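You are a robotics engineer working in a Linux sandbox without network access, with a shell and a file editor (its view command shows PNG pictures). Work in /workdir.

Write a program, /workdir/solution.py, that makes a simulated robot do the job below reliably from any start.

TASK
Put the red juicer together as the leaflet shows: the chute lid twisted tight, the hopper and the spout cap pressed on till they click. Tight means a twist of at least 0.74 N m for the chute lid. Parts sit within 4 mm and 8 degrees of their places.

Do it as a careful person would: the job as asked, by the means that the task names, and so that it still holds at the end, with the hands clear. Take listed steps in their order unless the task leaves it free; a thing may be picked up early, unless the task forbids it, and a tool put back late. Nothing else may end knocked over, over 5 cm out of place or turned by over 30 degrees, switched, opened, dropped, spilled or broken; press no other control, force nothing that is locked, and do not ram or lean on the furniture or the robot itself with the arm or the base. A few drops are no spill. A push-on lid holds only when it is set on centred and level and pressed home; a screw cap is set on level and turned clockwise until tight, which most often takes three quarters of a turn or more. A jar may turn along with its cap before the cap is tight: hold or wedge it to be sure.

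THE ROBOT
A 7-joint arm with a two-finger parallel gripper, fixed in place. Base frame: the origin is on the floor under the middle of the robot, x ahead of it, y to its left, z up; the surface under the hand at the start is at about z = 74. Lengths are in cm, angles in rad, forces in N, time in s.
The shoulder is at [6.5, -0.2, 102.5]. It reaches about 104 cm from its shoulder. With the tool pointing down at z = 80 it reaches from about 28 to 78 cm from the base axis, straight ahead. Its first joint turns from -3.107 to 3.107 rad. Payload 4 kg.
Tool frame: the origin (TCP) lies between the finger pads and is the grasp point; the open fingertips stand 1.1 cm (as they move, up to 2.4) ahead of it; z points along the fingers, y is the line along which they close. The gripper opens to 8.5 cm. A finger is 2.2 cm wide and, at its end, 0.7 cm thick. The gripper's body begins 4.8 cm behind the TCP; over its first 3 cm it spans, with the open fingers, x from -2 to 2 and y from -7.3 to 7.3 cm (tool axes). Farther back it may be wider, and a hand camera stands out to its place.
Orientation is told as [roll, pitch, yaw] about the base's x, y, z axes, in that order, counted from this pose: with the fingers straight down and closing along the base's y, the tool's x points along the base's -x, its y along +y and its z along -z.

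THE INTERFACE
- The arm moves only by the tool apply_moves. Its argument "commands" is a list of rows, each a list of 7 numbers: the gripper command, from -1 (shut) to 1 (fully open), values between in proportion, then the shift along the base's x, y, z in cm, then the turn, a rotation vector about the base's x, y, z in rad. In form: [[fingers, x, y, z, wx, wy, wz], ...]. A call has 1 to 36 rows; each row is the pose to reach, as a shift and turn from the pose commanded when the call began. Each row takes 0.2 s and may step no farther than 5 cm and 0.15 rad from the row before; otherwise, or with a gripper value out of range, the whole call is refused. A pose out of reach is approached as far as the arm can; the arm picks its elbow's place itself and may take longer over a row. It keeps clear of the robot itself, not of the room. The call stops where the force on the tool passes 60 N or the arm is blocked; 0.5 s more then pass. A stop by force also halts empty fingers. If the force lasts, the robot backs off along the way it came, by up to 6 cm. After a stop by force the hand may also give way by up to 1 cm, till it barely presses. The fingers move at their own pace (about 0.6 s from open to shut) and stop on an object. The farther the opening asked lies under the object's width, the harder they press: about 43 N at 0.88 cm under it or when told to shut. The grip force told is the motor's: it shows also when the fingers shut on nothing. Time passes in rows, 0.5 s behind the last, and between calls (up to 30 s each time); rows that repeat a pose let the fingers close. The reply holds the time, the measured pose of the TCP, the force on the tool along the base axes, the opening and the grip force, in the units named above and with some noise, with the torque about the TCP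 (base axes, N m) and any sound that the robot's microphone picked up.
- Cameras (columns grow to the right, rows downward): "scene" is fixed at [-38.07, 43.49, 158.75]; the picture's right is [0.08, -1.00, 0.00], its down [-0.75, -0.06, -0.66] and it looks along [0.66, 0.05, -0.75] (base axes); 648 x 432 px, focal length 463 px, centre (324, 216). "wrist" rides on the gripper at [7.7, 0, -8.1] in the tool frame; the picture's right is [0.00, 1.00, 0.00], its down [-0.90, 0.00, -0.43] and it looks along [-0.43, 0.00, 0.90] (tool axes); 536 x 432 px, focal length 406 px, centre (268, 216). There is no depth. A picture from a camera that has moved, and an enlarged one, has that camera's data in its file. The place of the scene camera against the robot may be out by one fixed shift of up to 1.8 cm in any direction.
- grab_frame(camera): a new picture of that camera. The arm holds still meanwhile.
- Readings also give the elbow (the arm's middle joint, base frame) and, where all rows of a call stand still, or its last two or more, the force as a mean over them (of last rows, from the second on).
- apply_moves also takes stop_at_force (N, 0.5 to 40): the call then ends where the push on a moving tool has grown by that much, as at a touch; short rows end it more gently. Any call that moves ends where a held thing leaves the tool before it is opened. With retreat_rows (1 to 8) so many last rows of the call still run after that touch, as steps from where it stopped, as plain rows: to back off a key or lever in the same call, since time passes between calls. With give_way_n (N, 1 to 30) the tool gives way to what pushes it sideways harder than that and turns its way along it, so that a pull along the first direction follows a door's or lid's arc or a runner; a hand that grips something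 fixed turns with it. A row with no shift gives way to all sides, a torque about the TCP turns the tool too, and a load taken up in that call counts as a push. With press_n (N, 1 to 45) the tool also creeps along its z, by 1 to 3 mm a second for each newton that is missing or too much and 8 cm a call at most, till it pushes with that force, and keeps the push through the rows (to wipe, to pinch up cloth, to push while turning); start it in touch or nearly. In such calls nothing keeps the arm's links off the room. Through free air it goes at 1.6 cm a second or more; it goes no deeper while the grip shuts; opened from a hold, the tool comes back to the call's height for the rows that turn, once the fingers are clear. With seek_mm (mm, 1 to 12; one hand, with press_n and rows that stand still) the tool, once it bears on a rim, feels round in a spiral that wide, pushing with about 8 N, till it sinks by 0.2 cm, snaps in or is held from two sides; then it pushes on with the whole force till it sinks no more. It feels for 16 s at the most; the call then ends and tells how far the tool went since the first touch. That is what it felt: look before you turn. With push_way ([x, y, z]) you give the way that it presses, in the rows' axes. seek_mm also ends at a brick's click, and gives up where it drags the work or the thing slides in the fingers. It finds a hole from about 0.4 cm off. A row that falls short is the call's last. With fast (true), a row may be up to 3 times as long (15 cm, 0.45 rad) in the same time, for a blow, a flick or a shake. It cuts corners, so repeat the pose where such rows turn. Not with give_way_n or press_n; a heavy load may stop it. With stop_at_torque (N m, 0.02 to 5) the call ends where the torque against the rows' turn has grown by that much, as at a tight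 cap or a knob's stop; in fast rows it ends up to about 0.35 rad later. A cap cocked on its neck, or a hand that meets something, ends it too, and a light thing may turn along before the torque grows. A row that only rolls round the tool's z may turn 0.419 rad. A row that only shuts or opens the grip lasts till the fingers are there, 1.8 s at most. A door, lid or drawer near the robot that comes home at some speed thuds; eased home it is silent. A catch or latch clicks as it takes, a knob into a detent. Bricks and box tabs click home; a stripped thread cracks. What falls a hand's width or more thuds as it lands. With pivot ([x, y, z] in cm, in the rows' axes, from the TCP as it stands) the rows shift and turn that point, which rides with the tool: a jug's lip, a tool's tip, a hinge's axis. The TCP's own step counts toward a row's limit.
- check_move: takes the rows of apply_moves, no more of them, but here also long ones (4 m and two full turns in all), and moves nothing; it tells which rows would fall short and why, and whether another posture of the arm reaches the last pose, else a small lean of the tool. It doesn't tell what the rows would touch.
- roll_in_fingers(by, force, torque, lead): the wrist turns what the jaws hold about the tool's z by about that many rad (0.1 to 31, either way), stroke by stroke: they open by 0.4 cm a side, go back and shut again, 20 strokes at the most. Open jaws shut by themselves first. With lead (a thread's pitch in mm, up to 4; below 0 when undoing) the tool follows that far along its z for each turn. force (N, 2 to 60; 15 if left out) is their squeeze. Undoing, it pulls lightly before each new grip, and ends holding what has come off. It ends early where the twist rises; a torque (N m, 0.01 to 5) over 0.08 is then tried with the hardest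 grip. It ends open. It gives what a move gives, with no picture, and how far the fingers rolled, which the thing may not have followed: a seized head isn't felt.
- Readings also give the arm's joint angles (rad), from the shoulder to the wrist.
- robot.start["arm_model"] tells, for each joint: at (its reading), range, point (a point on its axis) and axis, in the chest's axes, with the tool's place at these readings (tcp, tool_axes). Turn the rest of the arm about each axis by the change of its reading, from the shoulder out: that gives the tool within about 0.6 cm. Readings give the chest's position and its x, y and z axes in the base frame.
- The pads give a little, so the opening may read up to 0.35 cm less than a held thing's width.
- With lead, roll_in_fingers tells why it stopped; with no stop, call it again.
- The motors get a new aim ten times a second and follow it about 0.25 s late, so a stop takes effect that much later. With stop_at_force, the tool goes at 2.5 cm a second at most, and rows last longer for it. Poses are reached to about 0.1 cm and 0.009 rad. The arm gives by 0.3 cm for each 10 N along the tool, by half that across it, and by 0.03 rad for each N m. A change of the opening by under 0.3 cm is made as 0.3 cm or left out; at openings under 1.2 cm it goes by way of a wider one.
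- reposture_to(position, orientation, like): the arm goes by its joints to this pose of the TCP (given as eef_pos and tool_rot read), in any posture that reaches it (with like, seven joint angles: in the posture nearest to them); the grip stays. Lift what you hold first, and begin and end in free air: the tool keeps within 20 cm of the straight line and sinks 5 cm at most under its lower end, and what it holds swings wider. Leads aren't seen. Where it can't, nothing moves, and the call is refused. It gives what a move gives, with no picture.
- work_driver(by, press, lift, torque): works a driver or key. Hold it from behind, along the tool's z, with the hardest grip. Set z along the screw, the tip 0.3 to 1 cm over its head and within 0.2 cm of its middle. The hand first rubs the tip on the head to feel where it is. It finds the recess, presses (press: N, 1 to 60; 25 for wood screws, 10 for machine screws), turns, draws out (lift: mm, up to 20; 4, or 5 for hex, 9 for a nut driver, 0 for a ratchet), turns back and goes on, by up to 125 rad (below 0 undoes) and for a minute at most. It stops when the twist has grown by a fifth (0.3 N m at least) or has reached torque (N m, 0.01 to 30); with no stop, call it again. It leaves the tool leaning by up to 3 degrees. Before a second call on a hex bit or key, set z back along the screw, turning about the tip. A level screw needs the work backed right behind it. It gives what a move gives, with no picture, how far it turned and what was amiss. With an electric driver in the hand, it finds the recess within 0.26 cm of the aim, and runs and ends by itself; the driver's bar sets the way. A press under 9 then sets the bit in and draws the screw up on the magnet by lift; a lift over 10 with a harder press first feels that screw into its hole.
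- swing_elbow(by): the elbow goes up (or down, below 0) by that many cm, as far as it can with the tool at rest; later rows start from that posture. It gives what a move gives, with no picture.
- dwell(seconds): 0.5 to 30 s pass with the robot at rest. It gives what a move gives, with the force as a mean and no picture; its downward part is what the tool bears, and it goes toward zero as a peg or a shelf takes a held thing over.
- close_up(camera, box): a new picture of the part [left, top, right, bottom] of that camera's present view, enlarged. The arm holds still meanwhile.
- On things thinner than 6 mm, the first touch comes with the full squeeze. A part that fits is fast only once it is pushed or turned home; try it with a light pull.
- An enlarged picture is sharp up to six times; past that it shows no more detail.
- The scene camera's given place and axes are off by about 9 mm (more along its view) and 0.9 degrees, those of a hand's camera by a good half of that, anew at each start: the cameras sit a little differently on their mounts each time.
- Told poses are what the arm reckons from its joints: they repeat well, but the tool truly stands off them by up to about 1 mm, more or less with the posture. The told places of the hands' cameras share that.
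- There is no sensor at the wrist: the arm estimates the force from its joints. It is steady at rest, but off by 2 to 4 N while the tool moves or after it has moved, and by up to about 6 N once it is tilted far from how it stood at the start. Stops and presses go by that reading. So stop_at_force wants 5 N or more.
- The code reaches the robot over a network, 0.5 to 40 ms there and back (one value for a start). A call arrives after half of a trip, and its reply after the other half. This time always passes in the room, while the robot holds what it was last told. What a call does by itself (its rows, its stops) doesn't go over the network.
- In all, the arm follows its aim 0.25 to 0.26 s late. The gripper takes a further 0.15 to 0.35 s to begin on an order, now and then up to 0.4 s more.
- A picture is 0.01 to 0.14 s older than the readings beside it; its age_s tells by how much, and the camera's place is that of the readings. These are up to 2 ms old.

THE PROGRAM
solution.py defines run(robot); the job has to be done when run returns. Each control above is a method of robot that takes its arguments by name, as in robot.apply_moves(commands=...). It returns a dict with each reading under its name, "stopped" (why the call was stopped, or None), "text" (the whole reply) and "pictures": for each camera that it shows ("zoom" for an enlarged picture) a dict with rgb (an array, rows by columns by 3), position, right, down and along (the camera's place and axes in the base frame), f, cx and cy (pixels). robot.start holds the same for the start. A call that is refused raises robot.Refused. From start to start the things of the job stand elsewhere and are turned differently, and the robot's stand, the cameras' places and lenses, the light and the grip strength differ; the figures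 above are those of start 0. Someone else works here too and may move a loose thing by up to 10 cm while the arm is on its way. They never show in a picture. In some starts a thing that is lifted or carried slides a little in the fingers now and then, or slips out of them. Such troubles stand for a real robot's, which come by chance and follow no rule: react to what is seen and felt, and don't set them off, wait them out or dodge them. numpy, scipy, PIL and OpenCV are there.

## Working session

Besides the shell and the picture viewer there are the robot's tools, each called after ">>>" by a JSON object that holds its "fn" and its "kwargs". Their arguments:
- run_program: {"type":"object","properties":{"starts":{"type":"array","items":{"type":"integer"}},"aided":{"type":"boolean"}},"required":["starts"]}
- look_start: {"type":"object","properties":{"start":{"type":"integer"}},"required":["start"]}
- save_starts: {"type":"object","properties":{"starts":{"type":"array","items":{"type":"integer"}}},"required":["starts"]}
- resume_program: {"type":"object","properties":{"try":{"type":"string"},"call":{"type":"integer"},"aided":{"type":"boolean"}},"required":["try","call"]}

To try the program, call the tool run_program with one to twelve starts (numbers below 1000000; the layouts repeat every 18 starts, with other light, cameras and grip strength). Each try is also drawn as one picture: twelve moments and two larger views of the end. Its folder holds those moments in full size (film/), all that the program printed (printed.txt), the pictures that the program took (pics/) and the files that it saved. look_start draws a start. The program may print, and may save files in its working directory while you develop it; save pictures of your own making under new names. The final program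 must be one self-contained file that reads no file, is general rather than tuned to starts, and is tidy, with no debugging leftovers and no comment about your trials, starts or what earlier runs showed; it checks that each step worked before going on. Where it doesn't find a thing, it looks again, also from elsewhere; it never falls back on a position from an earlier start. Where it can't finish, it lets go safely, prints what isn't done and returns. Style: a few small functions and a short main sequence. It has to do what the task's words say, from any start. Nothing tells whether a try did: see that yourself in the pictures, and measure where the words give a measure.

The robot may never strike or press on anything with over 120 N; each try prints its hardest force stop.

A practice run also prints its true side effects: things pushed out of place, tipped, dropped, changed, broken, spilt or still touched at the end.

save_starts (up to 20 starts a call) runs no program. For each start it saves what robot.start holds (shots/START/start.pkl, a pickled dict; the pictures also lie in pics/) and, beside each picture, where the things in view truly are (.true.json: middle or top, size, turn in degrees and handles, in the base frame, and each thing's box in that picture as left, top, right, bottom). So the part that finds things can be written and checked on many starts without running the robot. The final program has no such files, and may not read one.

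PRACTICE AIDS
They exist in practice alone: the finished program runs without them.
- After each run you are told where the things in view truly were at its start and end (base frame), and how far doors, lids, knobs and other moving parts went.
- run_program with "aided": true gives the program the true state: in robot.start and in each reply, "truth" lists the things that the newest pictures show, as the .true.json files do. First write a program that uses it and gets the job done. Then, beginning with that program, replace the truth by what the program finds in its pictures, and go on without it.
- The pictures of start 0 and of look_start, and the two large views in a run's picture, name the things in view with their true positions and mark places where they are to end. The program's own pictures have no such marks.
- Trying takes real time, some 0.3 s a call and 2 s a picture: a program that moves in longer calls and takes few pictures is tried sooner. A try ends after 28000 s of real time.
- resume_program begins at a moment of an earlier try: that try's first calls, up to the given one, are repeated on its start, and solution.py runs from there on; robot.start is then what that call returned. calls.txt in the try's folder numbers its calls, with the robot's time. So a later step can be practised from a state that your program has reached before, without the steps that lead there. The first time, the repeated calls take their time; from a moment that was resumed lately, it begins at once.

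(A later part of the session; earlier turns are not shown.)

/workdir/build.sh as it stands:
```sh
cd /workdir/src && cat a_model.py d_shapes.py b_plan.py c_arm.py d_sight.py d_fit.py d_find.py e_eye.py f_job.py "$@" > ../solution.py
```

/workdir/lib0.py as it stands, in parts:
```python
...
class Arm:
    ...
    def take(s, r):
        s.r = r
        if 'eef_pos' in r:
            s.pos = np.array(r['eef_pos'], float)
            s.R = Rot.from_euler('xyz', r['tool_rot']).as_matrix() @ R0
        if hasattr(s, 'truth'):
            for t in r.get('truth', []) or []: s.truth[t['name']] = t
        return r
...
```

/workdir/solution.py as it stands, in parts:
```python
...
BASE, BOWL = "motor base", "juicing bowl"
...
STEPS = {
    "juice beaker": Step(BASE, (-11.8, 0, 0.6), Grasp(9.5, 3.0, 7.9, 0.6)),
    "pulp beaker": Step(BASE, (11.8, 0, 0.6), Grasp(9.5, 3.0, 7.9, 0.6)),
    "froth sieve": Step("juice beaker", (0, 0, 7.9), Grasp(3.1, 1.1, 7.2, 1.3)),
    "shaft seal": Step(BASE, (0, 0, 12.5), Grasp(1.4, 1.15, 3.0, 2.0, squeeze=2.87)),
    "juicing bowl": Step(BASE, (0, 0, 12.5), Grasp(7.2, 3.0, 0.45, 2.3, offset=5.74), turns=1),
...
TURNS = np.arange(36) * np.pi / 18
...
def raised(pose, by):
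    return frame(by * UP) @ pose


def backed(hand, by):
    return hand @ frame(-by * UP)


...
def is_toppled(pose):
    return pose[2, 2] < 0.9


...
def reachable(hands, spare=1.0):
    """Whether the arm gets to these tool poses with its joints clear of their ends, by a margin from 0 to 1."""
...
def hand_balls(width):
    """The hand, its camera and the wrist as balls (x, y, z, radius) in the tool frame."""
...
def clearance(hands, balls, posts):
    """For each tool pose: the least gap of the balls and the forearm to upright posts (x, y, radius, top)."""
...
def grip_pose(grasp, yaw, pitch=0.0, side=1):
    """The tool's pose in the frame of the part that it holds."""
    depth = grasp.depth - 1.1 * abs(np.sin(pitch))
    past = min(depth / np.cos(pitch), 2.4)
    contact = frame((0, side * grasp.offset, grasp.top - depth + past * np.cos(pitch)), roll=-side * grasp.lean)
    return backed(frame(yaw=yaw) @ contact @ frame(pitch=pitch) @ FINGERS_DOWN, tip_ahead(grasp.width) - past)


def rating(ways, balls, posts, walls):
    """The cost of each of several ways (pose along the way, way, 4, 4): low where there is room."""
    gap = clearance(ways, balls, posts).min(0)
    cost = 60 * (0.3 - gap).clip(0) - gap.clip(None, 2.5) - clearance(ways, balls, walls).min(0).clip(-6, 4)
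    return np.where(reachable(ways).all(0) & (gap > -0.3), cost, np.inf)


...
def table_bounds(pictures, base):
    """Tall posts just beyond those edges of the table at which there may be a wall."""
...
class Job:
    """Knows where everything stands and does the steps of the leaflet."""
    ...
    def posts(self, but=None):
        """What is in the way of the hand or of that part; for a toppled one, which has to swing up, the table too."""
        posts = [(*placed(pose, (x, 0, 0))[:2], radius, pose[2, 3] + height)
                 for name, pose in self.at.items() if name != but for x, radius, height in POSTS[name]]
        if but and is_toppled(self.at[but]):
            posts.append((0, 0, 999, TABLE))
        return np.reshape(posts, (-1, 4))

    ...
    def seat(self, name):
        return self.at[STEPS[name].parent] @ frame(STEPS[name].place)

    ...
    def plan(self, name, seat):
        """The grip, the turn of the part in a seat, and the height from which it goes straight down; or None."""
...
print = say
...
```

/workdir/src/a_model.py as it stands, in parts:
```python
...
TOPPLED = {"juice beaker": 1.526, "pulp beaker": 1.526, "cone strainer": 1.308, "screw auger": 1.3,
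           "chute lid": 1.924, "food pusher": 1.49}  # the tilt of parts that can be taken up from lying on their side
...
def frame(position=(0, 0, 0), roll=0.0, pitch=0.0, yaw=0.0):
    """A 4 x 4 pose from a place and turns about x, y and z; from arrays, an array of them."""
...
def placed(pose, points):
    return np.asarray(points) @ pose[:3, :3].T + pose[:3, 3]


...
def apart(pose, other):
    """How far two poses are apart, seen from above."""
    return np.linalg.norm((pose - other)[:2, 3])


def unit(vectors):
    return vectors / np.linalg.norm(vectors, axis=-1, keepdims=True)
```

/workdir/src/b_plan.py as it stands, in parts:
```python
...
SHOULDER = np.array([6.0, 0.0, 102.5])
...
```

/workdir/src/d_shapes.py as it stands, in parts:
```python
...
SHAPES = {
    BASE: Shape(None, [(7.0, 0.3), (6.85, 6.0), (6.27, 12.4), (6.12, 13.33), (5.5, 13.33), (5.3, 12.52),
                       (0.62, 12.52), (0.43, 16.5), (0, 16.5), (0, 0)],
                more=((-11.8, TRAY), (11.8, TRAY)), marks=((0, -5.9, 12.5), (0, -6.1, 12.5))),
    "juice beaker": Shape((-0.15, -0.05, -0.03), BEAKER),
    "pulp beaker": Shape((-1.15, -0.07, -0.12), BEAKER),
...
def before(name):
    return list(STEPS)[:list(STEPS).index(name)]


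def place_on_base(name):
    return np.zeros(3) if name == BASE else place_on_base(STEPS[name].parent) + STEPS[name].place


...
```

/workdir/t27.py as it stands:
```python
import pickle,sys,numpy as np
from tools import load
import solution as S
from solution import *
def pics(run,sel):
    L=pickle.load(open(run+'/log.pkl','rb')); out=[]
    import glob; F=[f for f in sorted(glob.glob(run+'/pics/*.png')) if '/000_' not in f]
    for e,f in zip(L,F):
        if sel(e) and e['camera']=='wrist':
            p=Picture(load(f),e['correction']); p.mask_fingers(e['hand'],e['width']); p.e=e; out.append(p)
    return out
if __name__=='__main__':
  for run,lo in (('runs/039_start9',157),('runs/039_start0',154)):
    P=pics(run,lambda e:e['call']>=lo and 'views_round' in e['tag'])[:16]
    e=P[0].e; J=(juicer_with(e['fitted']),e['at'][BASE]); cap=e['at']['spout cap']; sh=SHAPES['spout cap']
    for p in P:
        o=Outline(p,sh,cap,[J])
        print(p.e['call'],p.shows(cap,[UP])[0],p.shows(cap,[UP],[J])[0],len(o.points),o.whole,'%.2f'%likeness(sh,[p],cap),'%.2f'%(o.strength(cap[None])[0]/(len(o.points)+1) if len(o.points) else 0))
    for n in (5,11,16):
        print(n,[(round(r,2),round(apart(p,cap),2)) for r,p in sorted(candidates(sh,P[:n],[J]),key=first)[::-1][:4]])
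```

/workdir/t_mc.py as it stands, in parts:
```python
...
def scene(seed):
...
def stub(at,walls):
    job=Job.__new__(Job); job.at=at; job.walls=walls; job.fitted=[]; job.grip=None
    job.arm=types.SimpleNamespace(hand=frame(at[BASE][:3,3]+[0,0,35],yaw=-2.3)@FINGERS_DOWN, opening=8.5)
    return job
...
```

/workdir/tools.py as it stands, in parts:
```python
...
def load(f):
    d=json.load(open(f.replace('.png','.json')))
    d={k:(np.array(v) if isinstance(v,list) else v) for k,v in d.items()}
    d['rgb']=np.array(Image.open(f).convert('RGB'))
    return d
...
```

```bash
cd /workdir && grep "ASIDE" -A75 runs/040_start7/log.txt | cut -c1-250
```

```text
   ASIDE spout cap [20.4 47.4] -> [28.2 53.5] miss [ 0.01 -0.04  0.05] yaw 0 tilt 0
 #75 apply 16 [40.23, 50.64, 84.9] [0.0, -0.194, -1.901] F [-1.0, -0.4, 0.7] T [-0.07, -0.08, 0.06] w 8.48 0.1 q 1.0 1.1 0.1 0.8 -0.0 1.5 0.3 el [25.41, 31.02, 123.41] 
 #76 apply 15 [54.77, 47.29, 90.88] [0.0, 0.103, 2.789] F [-1.9, 0.2, -0.4] T [-0.09, -0.1, 0.01] w 8.48 0.1 q 0.9 1.0 0.4 0.7 -0.3 1.4 -1.0 el [27.5, 28.6, 124.61] 
 #77 apply 1 [54.99, 47.27, 90.81] [0.0, 0.105, 2.791] F [0.3, -0.1, 0.5] T [-0.17, 0.12, 0.05] w 8.48 0.0 q 0.9 1.0 0.4 0.7 -0.3 1.4 -1.0 el [27.71, 28.61, 124.39] 
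 #78 apply 1 [54.87, 47.37, 90.83] [0.0, 0.105, 2.782] F [-1.0, -1.5, 1.4] T [0.08, -0.15, 0.09] w 8.48 0.0 q 0.9 1.0 0.4 0.7 -0.3 1.4 -1.0 el [27.71, 28.61, 124.39] 
 #79 picture 21 set_in grasp locate look
   fit juice beaker 0.57 miss [-0.08  0.    0.  ] yaw 0 tilt 0
   fit froth sieve 0.65 miss [-0.01 -0.06  0.08] yaw 0 tilt 0
 #80 apply 3 [55.48, 47.14, 85.59] [0.002, 0.103, 2.791] F [-0.7, -1.3, 1.7] T [0.13, -0.05, 0.07] w 8.48 0.0 q 0.9 1.1 0.4 0.8 -0.3 1.3 -1.0 el [28.3, 29.31, 122.91] 
 #81 apply 1 [55.49, 47.11, 85.8] [0.0, 0.103, 2.782] F [1.1, -1.6, 0.4] T [0.24, 0.18, 0.01] w 8.48 0.0 q 0.9 1.1 0.4 0.8 -0.3 1.3 -1.0 el [28.2, 29.3, 122.88] 
 #82 apply 1 [55.42, 47.09, 85.61] [0.003, 0.112, 2.791] F [-1.3, -0.1, 2.3] T [0.13, -0.09, 0.07] w 8.48 0.1 q 0.9 1.1 0.4 0.8 -0.3 1.3 -1.0 el [28.01, 29.38, 123.01] 
 #83 apply 1 [55.44, 47.08, 85.58] [0.0, 0.103, 2.791] F [-0.3, -1.5, 2.3] T [0.15, -0.02, 0.12] w 8.48 0.1 q 0.9 1.1 0.4 0.8 -0.3 1.3 -1.0 el [28.2, 29.31, 123.0] 
 #84 picture 22 set_in grasp locate look
   fit juice beaker 0.58 miss [-0.07  0.01  0.  ] yaw 0 tilt 0
 #85 apply 8 8 [55.8, 46.97, 81.9] [-0.002, 0.103, 2.784] F [0.1, -1.4, 1.5] T [0.28, 0.19, -0.01] w 8.48 0.1 q 0.9 1.1 0.4 0.8 -0.3 1.2 -1.0 el [28.48, 30.11, 121.41] 
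 #86 apply 3 [55.87, 46.93, 81.99] [-0.002, 0.103, 2.784] F [-1.9, -2.2, 1.7] T [0.3, -0.13, -0.02] w 7.83 37.8 q 0.9 1.1 0.4 0.8 -0.3 1.2 -1.0 el [28.6, 30.03, 121.39] ['mean force: [-1.58, -2.19, 1.59]']
 #87 apply 3 [55.86, 46.97, 83.98] [-0.002, 0.103, 2.784] F [-0.1, -1.1, 1.4] T [0.15, -0.08, 0.04] w 7.83 37.7 q 0.9 1.1 0.4 0.8 -0.3 1.3 -1.0 el [28.4, 29.69, 122.21] 
 #88 picture 23 fit set_in grip look
   fit juice beaker 0.61 miss [ 0.02 -0.04  0.12] yaw 0 tilt 0
   fit juice beaker 0.60 miss [ 0.02 -0.04  0.13] yaw 0 tilt 0
 #89 apply 19 [44.81, 46.61, 94.62] [0.0, 0.107, 2.759] F [-0.6, -1.2, 0.1] T [0.23, 0.01, 0.17] w 2.29 2.6 q 1.1 0.8 0.4 1.1 -0.2 1.3 -1.2 el [20.01, 26.21, 132.27] ['stopped in row 6: the held thing left the tool; the commanded pose is now the meas
Trying again: the part has slipped out of the fingers.
 #90 apply 3 [44.81, 46.61, 94.64] [-0.002, 0.107, 2.759] F [-0.3, -1.1, 0.4] T [0.19, 0.04, 0.19] w 8.48 0.0 q 1.1 0.8 0.4 1.1 -0.2 1.3 -1.2 el [20.02, 26.09, 132.3] ['mean force: [-0.47, -0.94, 0.23]']
 #91 apply 8 [44.12, 46.89, 105.1] [-0.002, 0.107, 2.761] F [1.5, -0.1, 0.9] T [-0.09, 0.32, 0.02] w 8.48 0.2 q 1.1 0.7 0.4 0.8 -0.2 1.6 -1.2 el [20.0, 24.88, 133.4] 
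 #92 apply 10 [49.61, 17.82, 109.02] [0.002, 0.201, -2.757] F [-0.7, 0.2, 0.9] T [-0.14, -0.04, -0.03] w 8.48 0.0 q 0.6 0.2 0.3 1.5 -0.1 1.2 0.1 el [14.51, 5.12, 143.4] 
 #93 picture 24 find_again views_round view look
 #94 apply 5 [58.66, 30.59, 109.27] [0.003, 0.394, -2.616] F [-0.6, 1.1, 1.7] T [-0.31, -0.04, -0.16] w 8.48 0.0 q 0.7 0.4 0.2 1.2 -0.1 1.1 0.1 el [20.31, 10.69, 140.62] 
 #95 apply 1 [58.69, 30.49, 109.41] [-0.004, 0.405, -2.618] F [-0.8, -1.2, 0.3] T [-0.03, -0.13, -0.07] w 8.48 0.0 q 0.7 0.4 0.2 1.2 -0.1 1.1 0.1 el [20.11, 10.5, 140.7] 
 #96 apply 1 [58.72, 30.52, 109.28] [0.002, 0.396, -2.616] F [1.2, -0.7, 0.4] T [-0.1, 0.14, 0.01] w 8.48 0.0 q 0.7 0.4 0.2 1.2 -0.1 1.1 0.1 el [20.3, 10.7, 140.59] 
 #97 picture 25 find_again views_round view look
 #98 apply 9 [35.88, 50.31, 109.42] [0.002, 0.4, -2.108] F [-0.9, -0.8, 0.9] T [0.1, -0.16, -0.17] w 8.48 0.0 q 1.1 0.4 0.0 1.3 -0.0 1.1 0.0 el [13.99, 13.01, 141.72] 
 #99 apply 1 [35.99, 50.26, 109.32] [-0.002, 0.401, -2.11] F [1.8, -0.8, 0.3] T [0.06, 0.19, -0.01] w 8.48 0.0 q 1.1 0.4 0.0 1.3 -0.0 1.0 0.0 el [13.99, 13.01, 141.72] 
 #100 apply 1 [35.87, 50.34, 109.31] [0.0, 0.401, -2.108] F [0.5, -0.8, 1.5] T [0.05, 0.04, -0.01] w 8.48 0.0 q 1.1 0.4 0.0 1.3 -0.0 1.0 0.0 el [13.99, 13.01, 141.72] 
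 #101 picture 26 find_again views_round view look
 #102 apply 9 [14.71, 71.86, 109.35] [0.0, 0.4, -1.695] F [1.2, -1.5, -0.2] T [0.41, 0.09, -0.19] w 8.48 0.1 q 1.4 0.8 -0.1 0.6 0.0 1.3 -0.0 el [10.6, 28.99, 132.6] 
 #103 picture 27 find_again views_round view look
 #104 apply 6 [0.83, 57.62, 109.43] [0.001, 0.398, -1.48] F [1.1, -0.5, 2.8] T [0.02, 0.03, -0.1] w 8.48 0.0 q 1.6 0.4 -0.2 1.3 0.1 1.0 -0.1 el [6.8, 14.8, 141.81] 
 #105 apply 1 [0.91, 57.72, 109.28] [0.0, 0.396, -1.482] F [-1.6, 0.2, 2.4] T [-0.13, -0.31, -0.17] w 8.48 0.0 q 1.6 0.4 -0.2 1.3 0.1 1.0 -0.1 el [6.78, 15.01, 141.78] 
 #106 apply 1 [0.91, 57.69, 109.42] [-0.003, 0.41, -1.492] F [-2.1, -0.3, 0.3] T [0.03, -0.36, -0.22] w 8.48 0.0 q 1.6 0.4 -0.2 1.4 0.1 1.0 -0.1 el [6.78, 14.6, 141.9] 
 #107 apply 1 [0.87, 57.59, 109.29] [0.0, 0.396, -1.482] F [-1.2, -0.7, 1.2] T [0.01, -0.24, -0.11] w 8.48 0.1 q 1.6 0.4 -0.2 1.3 0.1 1.0 -0.1 el [6.8, 14.89, 141.8] 
 #108 picture 28 find_again views_round view look
 #109 apply 9 [24.97, 42.43, 109.05] [0.0, 0.201, -1.991] F [-1.5, -1.8, -0.5] T [0.18, -0.16, -0.02] w 8.48 0.0 q 1.2 0.2 0.1 1.5 -0.0 1.2 0.0 el [9.78, 8.32, 143.61] 
 #110 apply 1 [24.86, 42.46, 109.02] [0.0, 0.201, -1.991] F [-0.2, -1.8, 1.0] T [0.18, 0.06, -0.01] w 8.48 0.1 q 1.2 0.2 0.1 1.5 -0.0 1.2 0.0 el [9.78, 8.32, 143.61] 
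 #111 picture 29 find_again views_round view look
   juicer miss [-0.09 -0.04  0.05] yaw 0 tilt 0
   part juice beaker MISSING
   part pulp beaker 0.60 miss [-0.02 -0.   -0.05] yaw 0 tilt 0
   part froth sieve 0.50 miss [-0.04 -0.06  0.05] yaw 0 tilt 0
   part shaft seal 0.57 miss [-0.09 -0.05  0.  ] yaw 0 tilt 0
   part juicing bowl 0.52 miss [-0.01 -0.11  0.  ] yaw -0 tilt 0
   part spout cap 0.56 miss [ 0.01 -0.02  0.05] yaw 0 tilt 0
   part wiper cage 0.57 miss [-0.04 -0.06  0.  ] yaw 180 tilt 0
   part cone strainer 0.48 miss [-0.06 -0.02  0.  ] yaw 0 tilt 0
   part screw auger 0.60 miss [-0.12  0.03  0.  ] yaw 0 tilt 0
   part chute lid 0.55 miss [-0.1  0.   0. ] yaw 0 tilt 0
   part feed hopper 0.60 miss [-0.16  0.02  0.  ] yaw 0 tilt 0
   part food pusher 0.47 miss [-0.11  0.01  0.  ] yaw 0 tilt 0
 #112 apply 7 [4.17, 46.43, 109.4] [0.0, 0.298, -1.538] F [-0.4, -0.2, -0.4] T [0.02, -0.06, -0.06] w 8.48 0.0 q 1.4 0.2 -0.3 1.6 0.1 1.1 -0.1 el [8.0, 6.53, 144.0] 
 #113 apply 1 [4.34, 46.43, 109.25] [-0.002, 0.299, -1.531] F [-0.5, -0.7, -0.2] T [0.05, -0.17, -0.06] w 8.48 0.1 q 1.3 0.2 -0.3 1.6 0.1 1.1 -0.0 el [8.09, 6.5, 143.99] 
 #114 apply 1 [4.31, 46.37, 109.38] [0.002, 0.302, -1.534] F [-0.9, 0.4, -0.4] T [0.11, -0.08, -0.05] w 8.48 0.0 q 1.4 0.2 -0.3 1.6 0.1 1.1 -0.1 el [8.0, 6.29, 144.0] 
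 #115 picture 30 take_stock views_round view look
 #116 apply 7 [0.12, 69.77, 109.32] [-0.003, 0.393, -1.49] F [-0.7, 0.1, 1.1] T [-0.02, -0.13, -0.24] w 8.48 0.2 q 1.5 0.7 -0.3 0.8 0.2 1.3 -0.1 el [7.18, 27.31, 134.52] 
 #117 apply 1 [0.35, 69.75, 109.34] [0.007, 0.407, -1.485] F [-0.3, 1.2, 2.6] T [-0.27, -0.16, -0.18] w 8.48 0.1 q 1.5 0.7 -0.3 0.8 0.2 1.3 -0.1 el [7.31, 26.79, 134.91] 
 #118 apply 1 [0.19, 69.7, 109.35] [0.002, 0.4, -1.496] F [-0.2, -1.2, -0.2] T [0.16, -0.12, -0.11] w 8.48 0.0 q 1.5 0.7 -0.3 0.8 0.2 1.3 -0.1 el [7.2, 26.99, 134.69] 
 #119 picture 31 take_stock views_round view look
 #120 apply 7 [19.46, 55.72, 109.39] [-0.004, 0.403, -1.808] F [-0.7, 0.7, 0.8] T [-0.11, -0.13, -0.15] w 8.48 0.0 q 1.2 0.4 -0.2 1.4 0.1 1.0 -0.1 el [12.21, 13.1, 142.01] 
 #121 picture 32 take_stock views_round view look
 #122 apply 11 [55.41, 47.84, 109.28] [-0.003, 0.398, -2.371] F [0.5, -2.0, 1.6] T [0.33, 0.14, 0.07] w 8.48 0.0 q 0.8 0.6 -0.0 0.9 0.0 1.2 0.0 el [24.89, 17.0, 135.99] 
 #123 apply 1 [55.34, 47.76, 109.49] [-0.002, 0.401, -2.379] F [-0.8, -0.5, 0.8] T [0.07, -0.08, -0.08] w 8.48 0.0 q 0.8 0.6 -0.0 0.9 0.0 1.2 -0.0 el [24.7, 16.88, 136.2] 
 #124 apply 1 [55.4, 47.84, 109.23] [0.0, 0.4, -2.37] F [-0.9, 0.4, 1.3] T [-0.04, -0.08, 0.0] w 8.48 0.1 q 0.8 0.6 -0.0 0.9 0.0 1.2 -0.0 el [24.79, 16.99, 136.1] 
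 #125 apply 1 [55.39, 47.82, 109.39] [-0.002, 0.402, -2.37] F [-0.4, -0.4, 1.6] T [0.03, -0.04, -0.01] w 8.48 0.1 q 0.8 0.6 -0.0 0.9 0.0 1.2 -0.0 el [24.79, 16.99, 136.1] 
 #126 picture 33 take_stock views_round view look
 #127 apply 8 [51.48, 20.73, 109.37] [0.005, 0.396, -2.718] F [0.9, 1.0, 0.4] T [-0.09, 0.19, -0.04] w 8.48 0.2 q 0.5 0.2 0.1 1.6 -0.0 1.0 0.0 el [12.51, 2.89, 143.91] 
 #128 picture 34 take_stock views_round view look
 #129 apply 5 [36.25, 28.08, 108.32] [0.005, 0.103, -2.397] F [-0.7, -1.1, -0.1] T [0.19, -0.23, 0.1] w 8.48 0.0 q 0.7 0.2 -0.1 1.6 0.0 1.3 -0.0 el [11.91, 4.01, 143.9] 
 #130 picture 35 take_stock views_round view look
```

View /workdir/runs/040_start7/film.png

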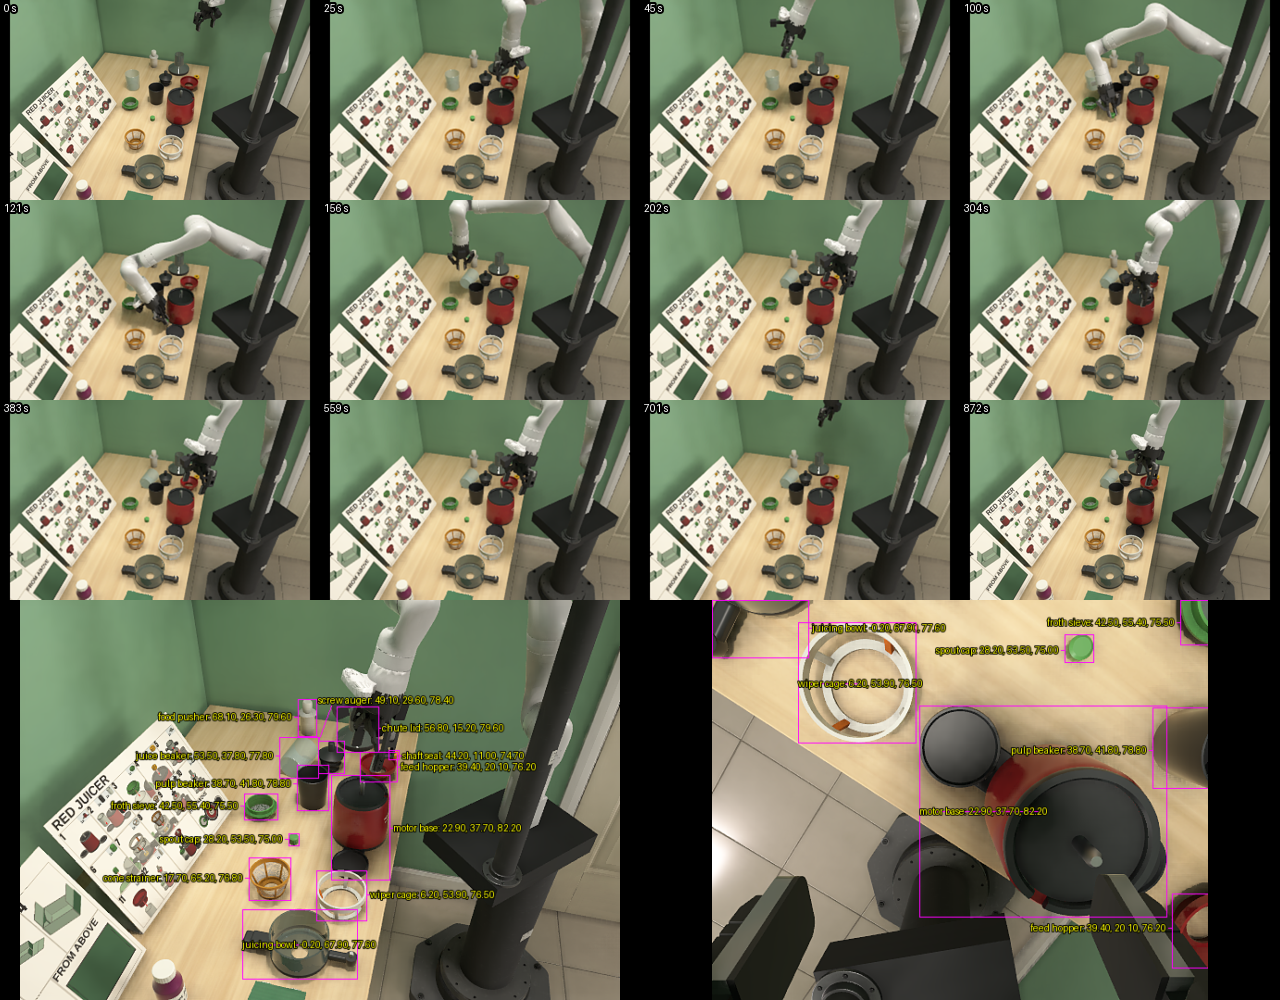

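```bash
cd /workdir && sh build.sh && cat > t28.py <<'E'
import pickle,sys,numpy as np,types
import solution as S
from solution import *
from t27 import pics
run='runs/040_start7'
L=pickle.load(open(run+'/log.pkl','rb'))
name='juice beaker'
es=[e for e in L if name in e['at'] and is_toppled(e['at'][name])]
e=es[0]; at=e['at']; print(e['call'],at[name].round(2)); print([ (x['truth'].get(name) or {}).get('tilt') for x in L[-12:]])
P=pics(run,lambda x:'get_bearings' in x['tag'] and 'views_round' in x['tag'])
for p in P: p.camera=p.told@e['correction']
walls=table_bounds(P[:6],at[BASE]); print(len(walls))
pickle.dump((at,walls,e['hand']),open('t28.pkl','wb'))
job=Job.__new__(Job); job.at=at; job.walls=walls; job.fitted=[]; job.arm=types.SimpleNamespace(hand=e['hand'])
print(job.plan(name,job.seat(name)))
pose=at[name]; grasp=STEPS[name].grasp; posts=job.posts(name); balls=hand_balls(8.5)
for pitch in np.radians(np.arange(-84,85,12)):
    grips=grip_pose(grasp,TURNS,pitch,1); take=pose@grips
    ways=np.array([take, backed(take, 4), backed(take, 9), raised(take, 14)])
    gap=clearance(ways,balls,posts).min(0); re=reachable(ways).all(0); i=gap.argmax()
    put=job.seat(name)@grips; w2=np.array([put,raised(put,15),raised(backed(put,7),2)]); r2=rating(w2,balls,posts,walls)
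    print('%.0f gap %.2f (table only %.2f) reach %s'%(np.degrees(pitch),gap[i],clearance(ways,balls,posts[-1:]).min(0)[i],reachable(ways)[:,i]),'any',(re&(gap>-0.3)).sum(),'put',np.isfinite(r2).sum(), take[i,:3,2].round(2))
E
OMP_NUM_THREADS=1 python t28.py
```

```text
157 [[ 2.000e-02  8.500e-01  5.300e-01  5.090e+01]
 [-4.000e-02  5.300e-01 -8.500e-01  4.188e+01]
 [-1.000e+00  0.000e+00  4.000e-02  7.757e+01]
 [ 0.000e+00  0.000e+00  0.000e+00  1.000e+00]]
[88, 88, 88, 88, 88, 88, 88, 88, 88, 88, 88, 88]
25
None
-84 gap -0.91 (table only -0.44) reach [False False False False] any 0 put 0 [-0.46 -0.21 -0.87]
-72 gap -0.96 (table only -0.47) reach [False False False False] any 0 put 1 [-0.55 -0.02 -0.84]
-60 gap -0.95 (table only -0.44) reach [False False False False] any 0 put 2 [-0.61  0.17 -0.77]
-48 gap -1.12 (table only 0.28) reach [ True  True False  True] any 0 put 6 [-0.55  0.41 -0.73]
-36 gap -1.37 (table only 1.15) reach [ True  True  True  True] any 0 put 8 [-0.5   0.61 -0.61]
-24 gap -2.02 (table only -0.03) reach [False False False False] any 0 put 11 [-0.3   0.87 -0.39]
-12 gap -1.83 (table only -0.44) reach [False False False False] any 0 put 18 [-0.43  0.88 -0.22]
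0 gap -2.45 (table only -2.45) reach [False False False False] any 0 put 16 [-0.53  0.85 -0.04]
12 gap -2.78 (table only -2.78) reach [ True  True  True  True] any 0 put 16 [-0.4   0.89 -0.2 ]
24 gap -2.02 (table only -1.48) reach [ True  True  True  True] any 0 put 12 [-0.3   0.87 -0.39]
36 gap -1.51 (table only 0.38) reach [ True  True  True  True] any 0 put 6 [-0.5   0.61 -0.61]
48 gap -1.47 (table only 0.99) reach [ True  True  True  True] any 0 put 5 [-0.45  0.47 -0.76]
60 gap -1.07 (table only 0.18) reach [ True False False  True] any 0 put 1 [-0.5   0.24 -0.84]
72 gap -0.96 (table only -0.47) reach [False False False False] any 0 put 0 [-0.55 -0.02 -0.84]
84 gap -0.91 (table only -0.44) reach [False False False False] any 0 put 0 [-0.46 -0.21 -0.87]
```

```bash
cd /workdir && cat > t29.py <<'E'
import glob,re,pickle,os
n=0
for r in sorted(glob.glob('runs/0[1-9]*')):
    if not os.path.exists(r+'/log.txt'): continue
    txt=open(r+'/log.txt').read(); sol=open(r+'/solution.py').read()
    art='DROP' in sol or 'TIP' in sol
    n+=1
    try: L=pickle.load(open(r+'/log.pkl','rb'))
    except Exception: L=[]
    lines=txt.split('\n'); name=None
    for i,l in enumerate(lines):
        if l.startswith('====='): name=' '.join(l.split()[1:3])
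        if 'slipped out' in l:
            prev=[x for x in lines[:i] if x.startswith(' #')][-1]; c=int(prev.split()[0][1:])
            t=[e['truth'][name] for e in L if isinstance(e,dict) and e.get('call',0)>c and name in e['truth']][:1]
            print(r[5:],'ART' if art else '',name,re.findall(r'\[[^\]]*\]',prev)[0],[(x['centre'],x['tilt']) for x in t],'| done' if 'put together' in txt else '| '+''.join(re.findall(r'Stopped: [^.]*',txt)))
print(n)
E
python t29.py; cat t_mc3.py | head -40
```

```text
024_start38  screw auger [65.41, 37.64, 86.04] [([71.6, 30.1, 77.5], 75)] | done
024_start54  feed hopper [34.92, 21.58, 81.82] [([38.9, 19.0, 76.2], 0)] | done
024_start55  food pusher [36.04, 30.91, 96.64] [([38.6, 26.7, 79.6], 0)] | Stopped: the food pusher could not be fitted
025_start62  chute lid [62.6, 23.77, 92.82] [([66.0, 19.8, 79.6], 0)] | done
025_start63  cone strainer [44.15, 47.31, 95.39] [([41.6, 51.6, 76.8], 0)] | done
028_start90 ART screw auger [39.45, 45.22, 87.44] [([44.1, 47.5, 78.4], 0)] | 
029_start97 ART feed hopper [40.1, 19.44, 94.83] [([42.8, 16.1, 76.2], 0)] | 
040_start7  juice beaker [44.81, 46.61, 94.62] [([53.5, 37.8, 77.8], 88)] | Stopped: the juice beaker could not be fitted
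93
from t_mc import *
import itertools
def best(name,pose,posts,walls,steep):
    grasp=STEPS[name].grasp; balls=hand_balls(grasp.width+grasp.play); out=(-9,0)
    for pitch in np.radians(np.arange(-steep,steep+1,6)):
        for side in (1,-1) if grasp.offset else (1,):
            take=pose@grip_pose(grasp,TURNS,pitch,side)
            ways=np.array([take,backed(take,4),backed(take,9),raised(take,14)])
            gap=np.where(reachable(ways).all(0),clearance(ways,balls,posts).min(0),-9)
            if gap.max()>out[0]:
                i=gap.argmax(); per=np.array([[clearance(w,balls[k:k+1],posts) for k in range(len(balls))] for w in ways[:,i]])
                w,k=np.unravel_index(per.argmin(),per.shape)
                out=(float(round(gap.max(),1)),round(np.degrees(pitch)),int(w),balls[k].round(1).tolist())
    return out
at,walls,_=scene(12); at=world(12)
at[BASE]=frame([35.2,46.2,74],yaw=np.radians(-9)); at['screw auger']=frame([45.5,51.7,74])
job=stub(at,walls); n='screw auger'
print(best(n,at[n],job.posts(n),walls,42))
for m in STEPS:
    if m==n: break
    at[m]=job.seat(m); print(m,best(n,at[n],job.posts(n),walls,42))
for seed,n in [(10,'shaft seal')]+[(s,'spout cap') for s in (23,60,61,65,139,161,164,186,187,190,202,211,231)]:
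    at,walls,who=scene(seed); job=stub(at,walls)
    r=best(n,at[n],job.posts(n),walls,42)
    for m in STEPS:
        if m==n: break
        at[m]=job.seat(m)
    print(seed,r,best(n,at[n],job.posts(n),walls,42))
```

```bash
cd /workdir && cat > t_top.py <<'E'
from t_mc import *
NAMES=list(TOPPLED)
def setup(seed):
    rng=np.random.default_rng(seed); at,walls,_=scene(1008+seed%18); name=NAMES[(seed//18)%len(NAMES)]
    for n in STEPS:
        if n not in at: at[n]=frame([0,-60,74])
    job=stub(at,walls)
    for n in before(name): at[n]=at[BASE]@frame(place_on_base(n)); job.fitted.append(n)
    posts=job.posts(name); sh=SHAPES[name]; tipped=frame(pitch=TOPPLED[name])
    stance=raised(tipped,-min(placed(tipped,(r,0,z))[2] for r,z in sh.section))
    home=at[name][:3,3]; top=max(z for r,z in sh.section); pts=[(z,max([r for r,zz in sh.section if abs(zz-z)<top/3]+[1])) for z in (0.15*top,top/2,0.85*top)]
    for _ in range(1000):
        c=home+rng.uniform(0,0.5)*(job.seat(name)[:3,3]-home)+rng.normal(size=3)*5; c[2]=74
        pose=frame(c,yaw=rng.uniform(0,6.283))@frame([-top/2,0,0])@stance
        g=min((np.hypot(*(posts[:,:2]-placed(pose,(0,0,z))[:2]).T)-posts[:,2]-r).min() for z,r in pts)
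        l=placed(np.linalg.inv(at[BASE]),c)
        if g>-0.5 and l[1]>-6 and l[0]<44: break
    at[name]=pose
    return job,name
def trial(seed):
    job,name=setup(seed)
    if job.plan(name,job.seat(name)): return seed,name,'ok'
    later=copy(job); later.at={n:p for n,p in job.at.items() if n in job.fitted+[BASE,name]}
    if later.plan(name,job.seat(name)): return seed,name,'neighbours'
    later.at={n:p for n,p in job.at.items() if n in job.fitted+[BASE,name]}
    d=job.at[name][:3,2]; out=unit((job.at[name][:3,3]-SHOULDER)*[1,1,0])
    return seed,name,'alone','cos %.2f'%(d@out),'r %.0f'%np.hypot(*(job.at[name][:3,3]-SHOULDER)[:2]),'base %.0f'%apart(job.at[name],job.at[BASE])
if __name__=='__main__':
    from collections import Counter
    t0=time.time()
    with Pool(2) as p: res=p.map(trial,eval(sys.argv[1]),chunksize=2)
    for r in res:
        if r[2]=='alone': print(r)
    for k,v in sorted(Counter(r[1:3] for r in res).items()): print(k,v)
    print('%.0fs'%(time.time()-t0))
E
export OMP_NUM_THREADS=1 OPENBLAS_NUM_THREADS=1; timeout 570 python t_top.py "range(216)"
```

```text
(5, 'juice beaker', 'alone', 'cos -0.99', 'r 65', 'base 19')
(11, 'juice beaker', 'alone', 'cos 0.98', 'r 77', 'base 24')
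(12, 'juice beaker', 'alone', 'cos 0.37', 'r 70', 'base 23')
(13, 'juice beaker', 'alone', 'cos 0.85', 'r 60', 'base 17')
(14, 'juice beaker', 'alone', 'cos -1.00', 'r 64', 'base 20')
(17, 'juice beaker', 'alone', 'cos 1.00', 'r 60', 'base 22')
(26, 'pulp beaker', 'alone', 'cos 0.91', 'r 62', 'base 16')
(29, 'pulp beaker', 'alone', 'cos 0.98', 'r 65', 'base 11')
(33, 'pulp beaker', 'alone', 'cos -0.95', 'r 55', 'base 18')
(35, 'pulp beaker', 'alone', 'cos 1.00', 'r 56', 'base 18')
(37, 'cone strainer', 'alone', 'cos -0.97', 'r 73', 'base 23')
(42, 'cone strainer', 'alone', 'cos 0.75', 'r 55', 'base 21')
(44, 'cone strainer', 'alone', 'cos 0.96', 'r 73', 'base 27')
(47, 'cone strainer', 'alone', 'cos 0.94', 'r 62', 'base 20')
(53, 'cone strainer', 'alone', 'cos 0.92', 'r 58', 'base 16')
(59, 'screw auger', 'alone', 'cos 0.91', 'r 67', 'base 20')
(74, 'chute lid', 'alone', 'cos -0.89', 'r 76', 'base 28')
(80, 'chute lid', 'alone', 'cos 0.62', 'r 69', 'base 43')
(86, 'chute lid', 'alone', 'cos -0.73', 'r 49', 'base 29')
(95, 'food pusher', 'alone', 'cos -0.53', 'r 59', 'base 25')
(99, 'food pusher', 'alone', 'cos 0.21', 'r 59', 'base 25')
(110, 'juice beaker', 'alone', 'cos 0.93', 'r 68', 'base 20')
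(112, 'juice beaker', 'alone', 'cos 0.91', 'r 60', 'base 14')
(114, 'juice beaker', 'alone', 'cos 0.92', 'r 56', 'base 15')
(121, 'juice beaker', 'alone', 'cos 0.97', 'r 56', 'base 12')
(124, 'juice beaker', 'alone', 'cos 0.50', 'r 76', 'base 30')
(126, 'pulp beaker', 'alone', 'cos 0.93', 'r 62', 'base 17')
(127, 'pulp beaker', 'alone', 'cos 0.61', 'r 64', 'base 14')
(136, 'pulp beaker', 'alone', 'cos -0.40', 'r 61', 'base 17')
(142, 'pulp beaker', 'alone', 'cos -0.80', 'r 65', 'base 13')
(144, 'cone strainer', 'alone', 'cos 0.85', 'r 68', 'base 31')
(147, 'cone strainer', 'alone', 'cos 0.63', 'r 65', 'base 19')
(155, 'cone strainer', 'alone', 'cos 0.95', 'r 62', 'base 22')
(156, 'cone strainer', 'alone', 'cos 0.89', 'r 61', 'base 19')
(182, 'chute lid', 'alone', 'cos -0.44', 'r 91', 'base 43')
(185, 'chute lid', 'alone', 'cos -0.04', 'r 79', 'base 42')
(189, 'chute lid', 'alone', 'cos 0.91', 'r 73', 'base 22')
(191, 'chute lid', 'alone', 'cos -0.92', 'r 68', 'base 21')
(192, 'chute lid', 'alone', 'cos 0.64', 'r 66', 'base 29')
('chute lid', 'alone') 8
('chute lid', 'neighbours') 6
('chute lid', 'ok') 22
('cone strainer', 'alone') 9
('cone strainer', 'ok') 27
('food pusher', 'alone') 2
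('food pusher', 'ok') 34
('juice beaker', 'alone') 11
('juice beaker', 'neighbours') 8
('juice beaker', 'ok') 17
('pulp beaker', 'alone') 8
('pulp beaker', 'neighbours') 3
('pulp beaker', 'ok') 25
('screw auger', 'alone') 1
('screw auger', 'ok') 35
69s
```

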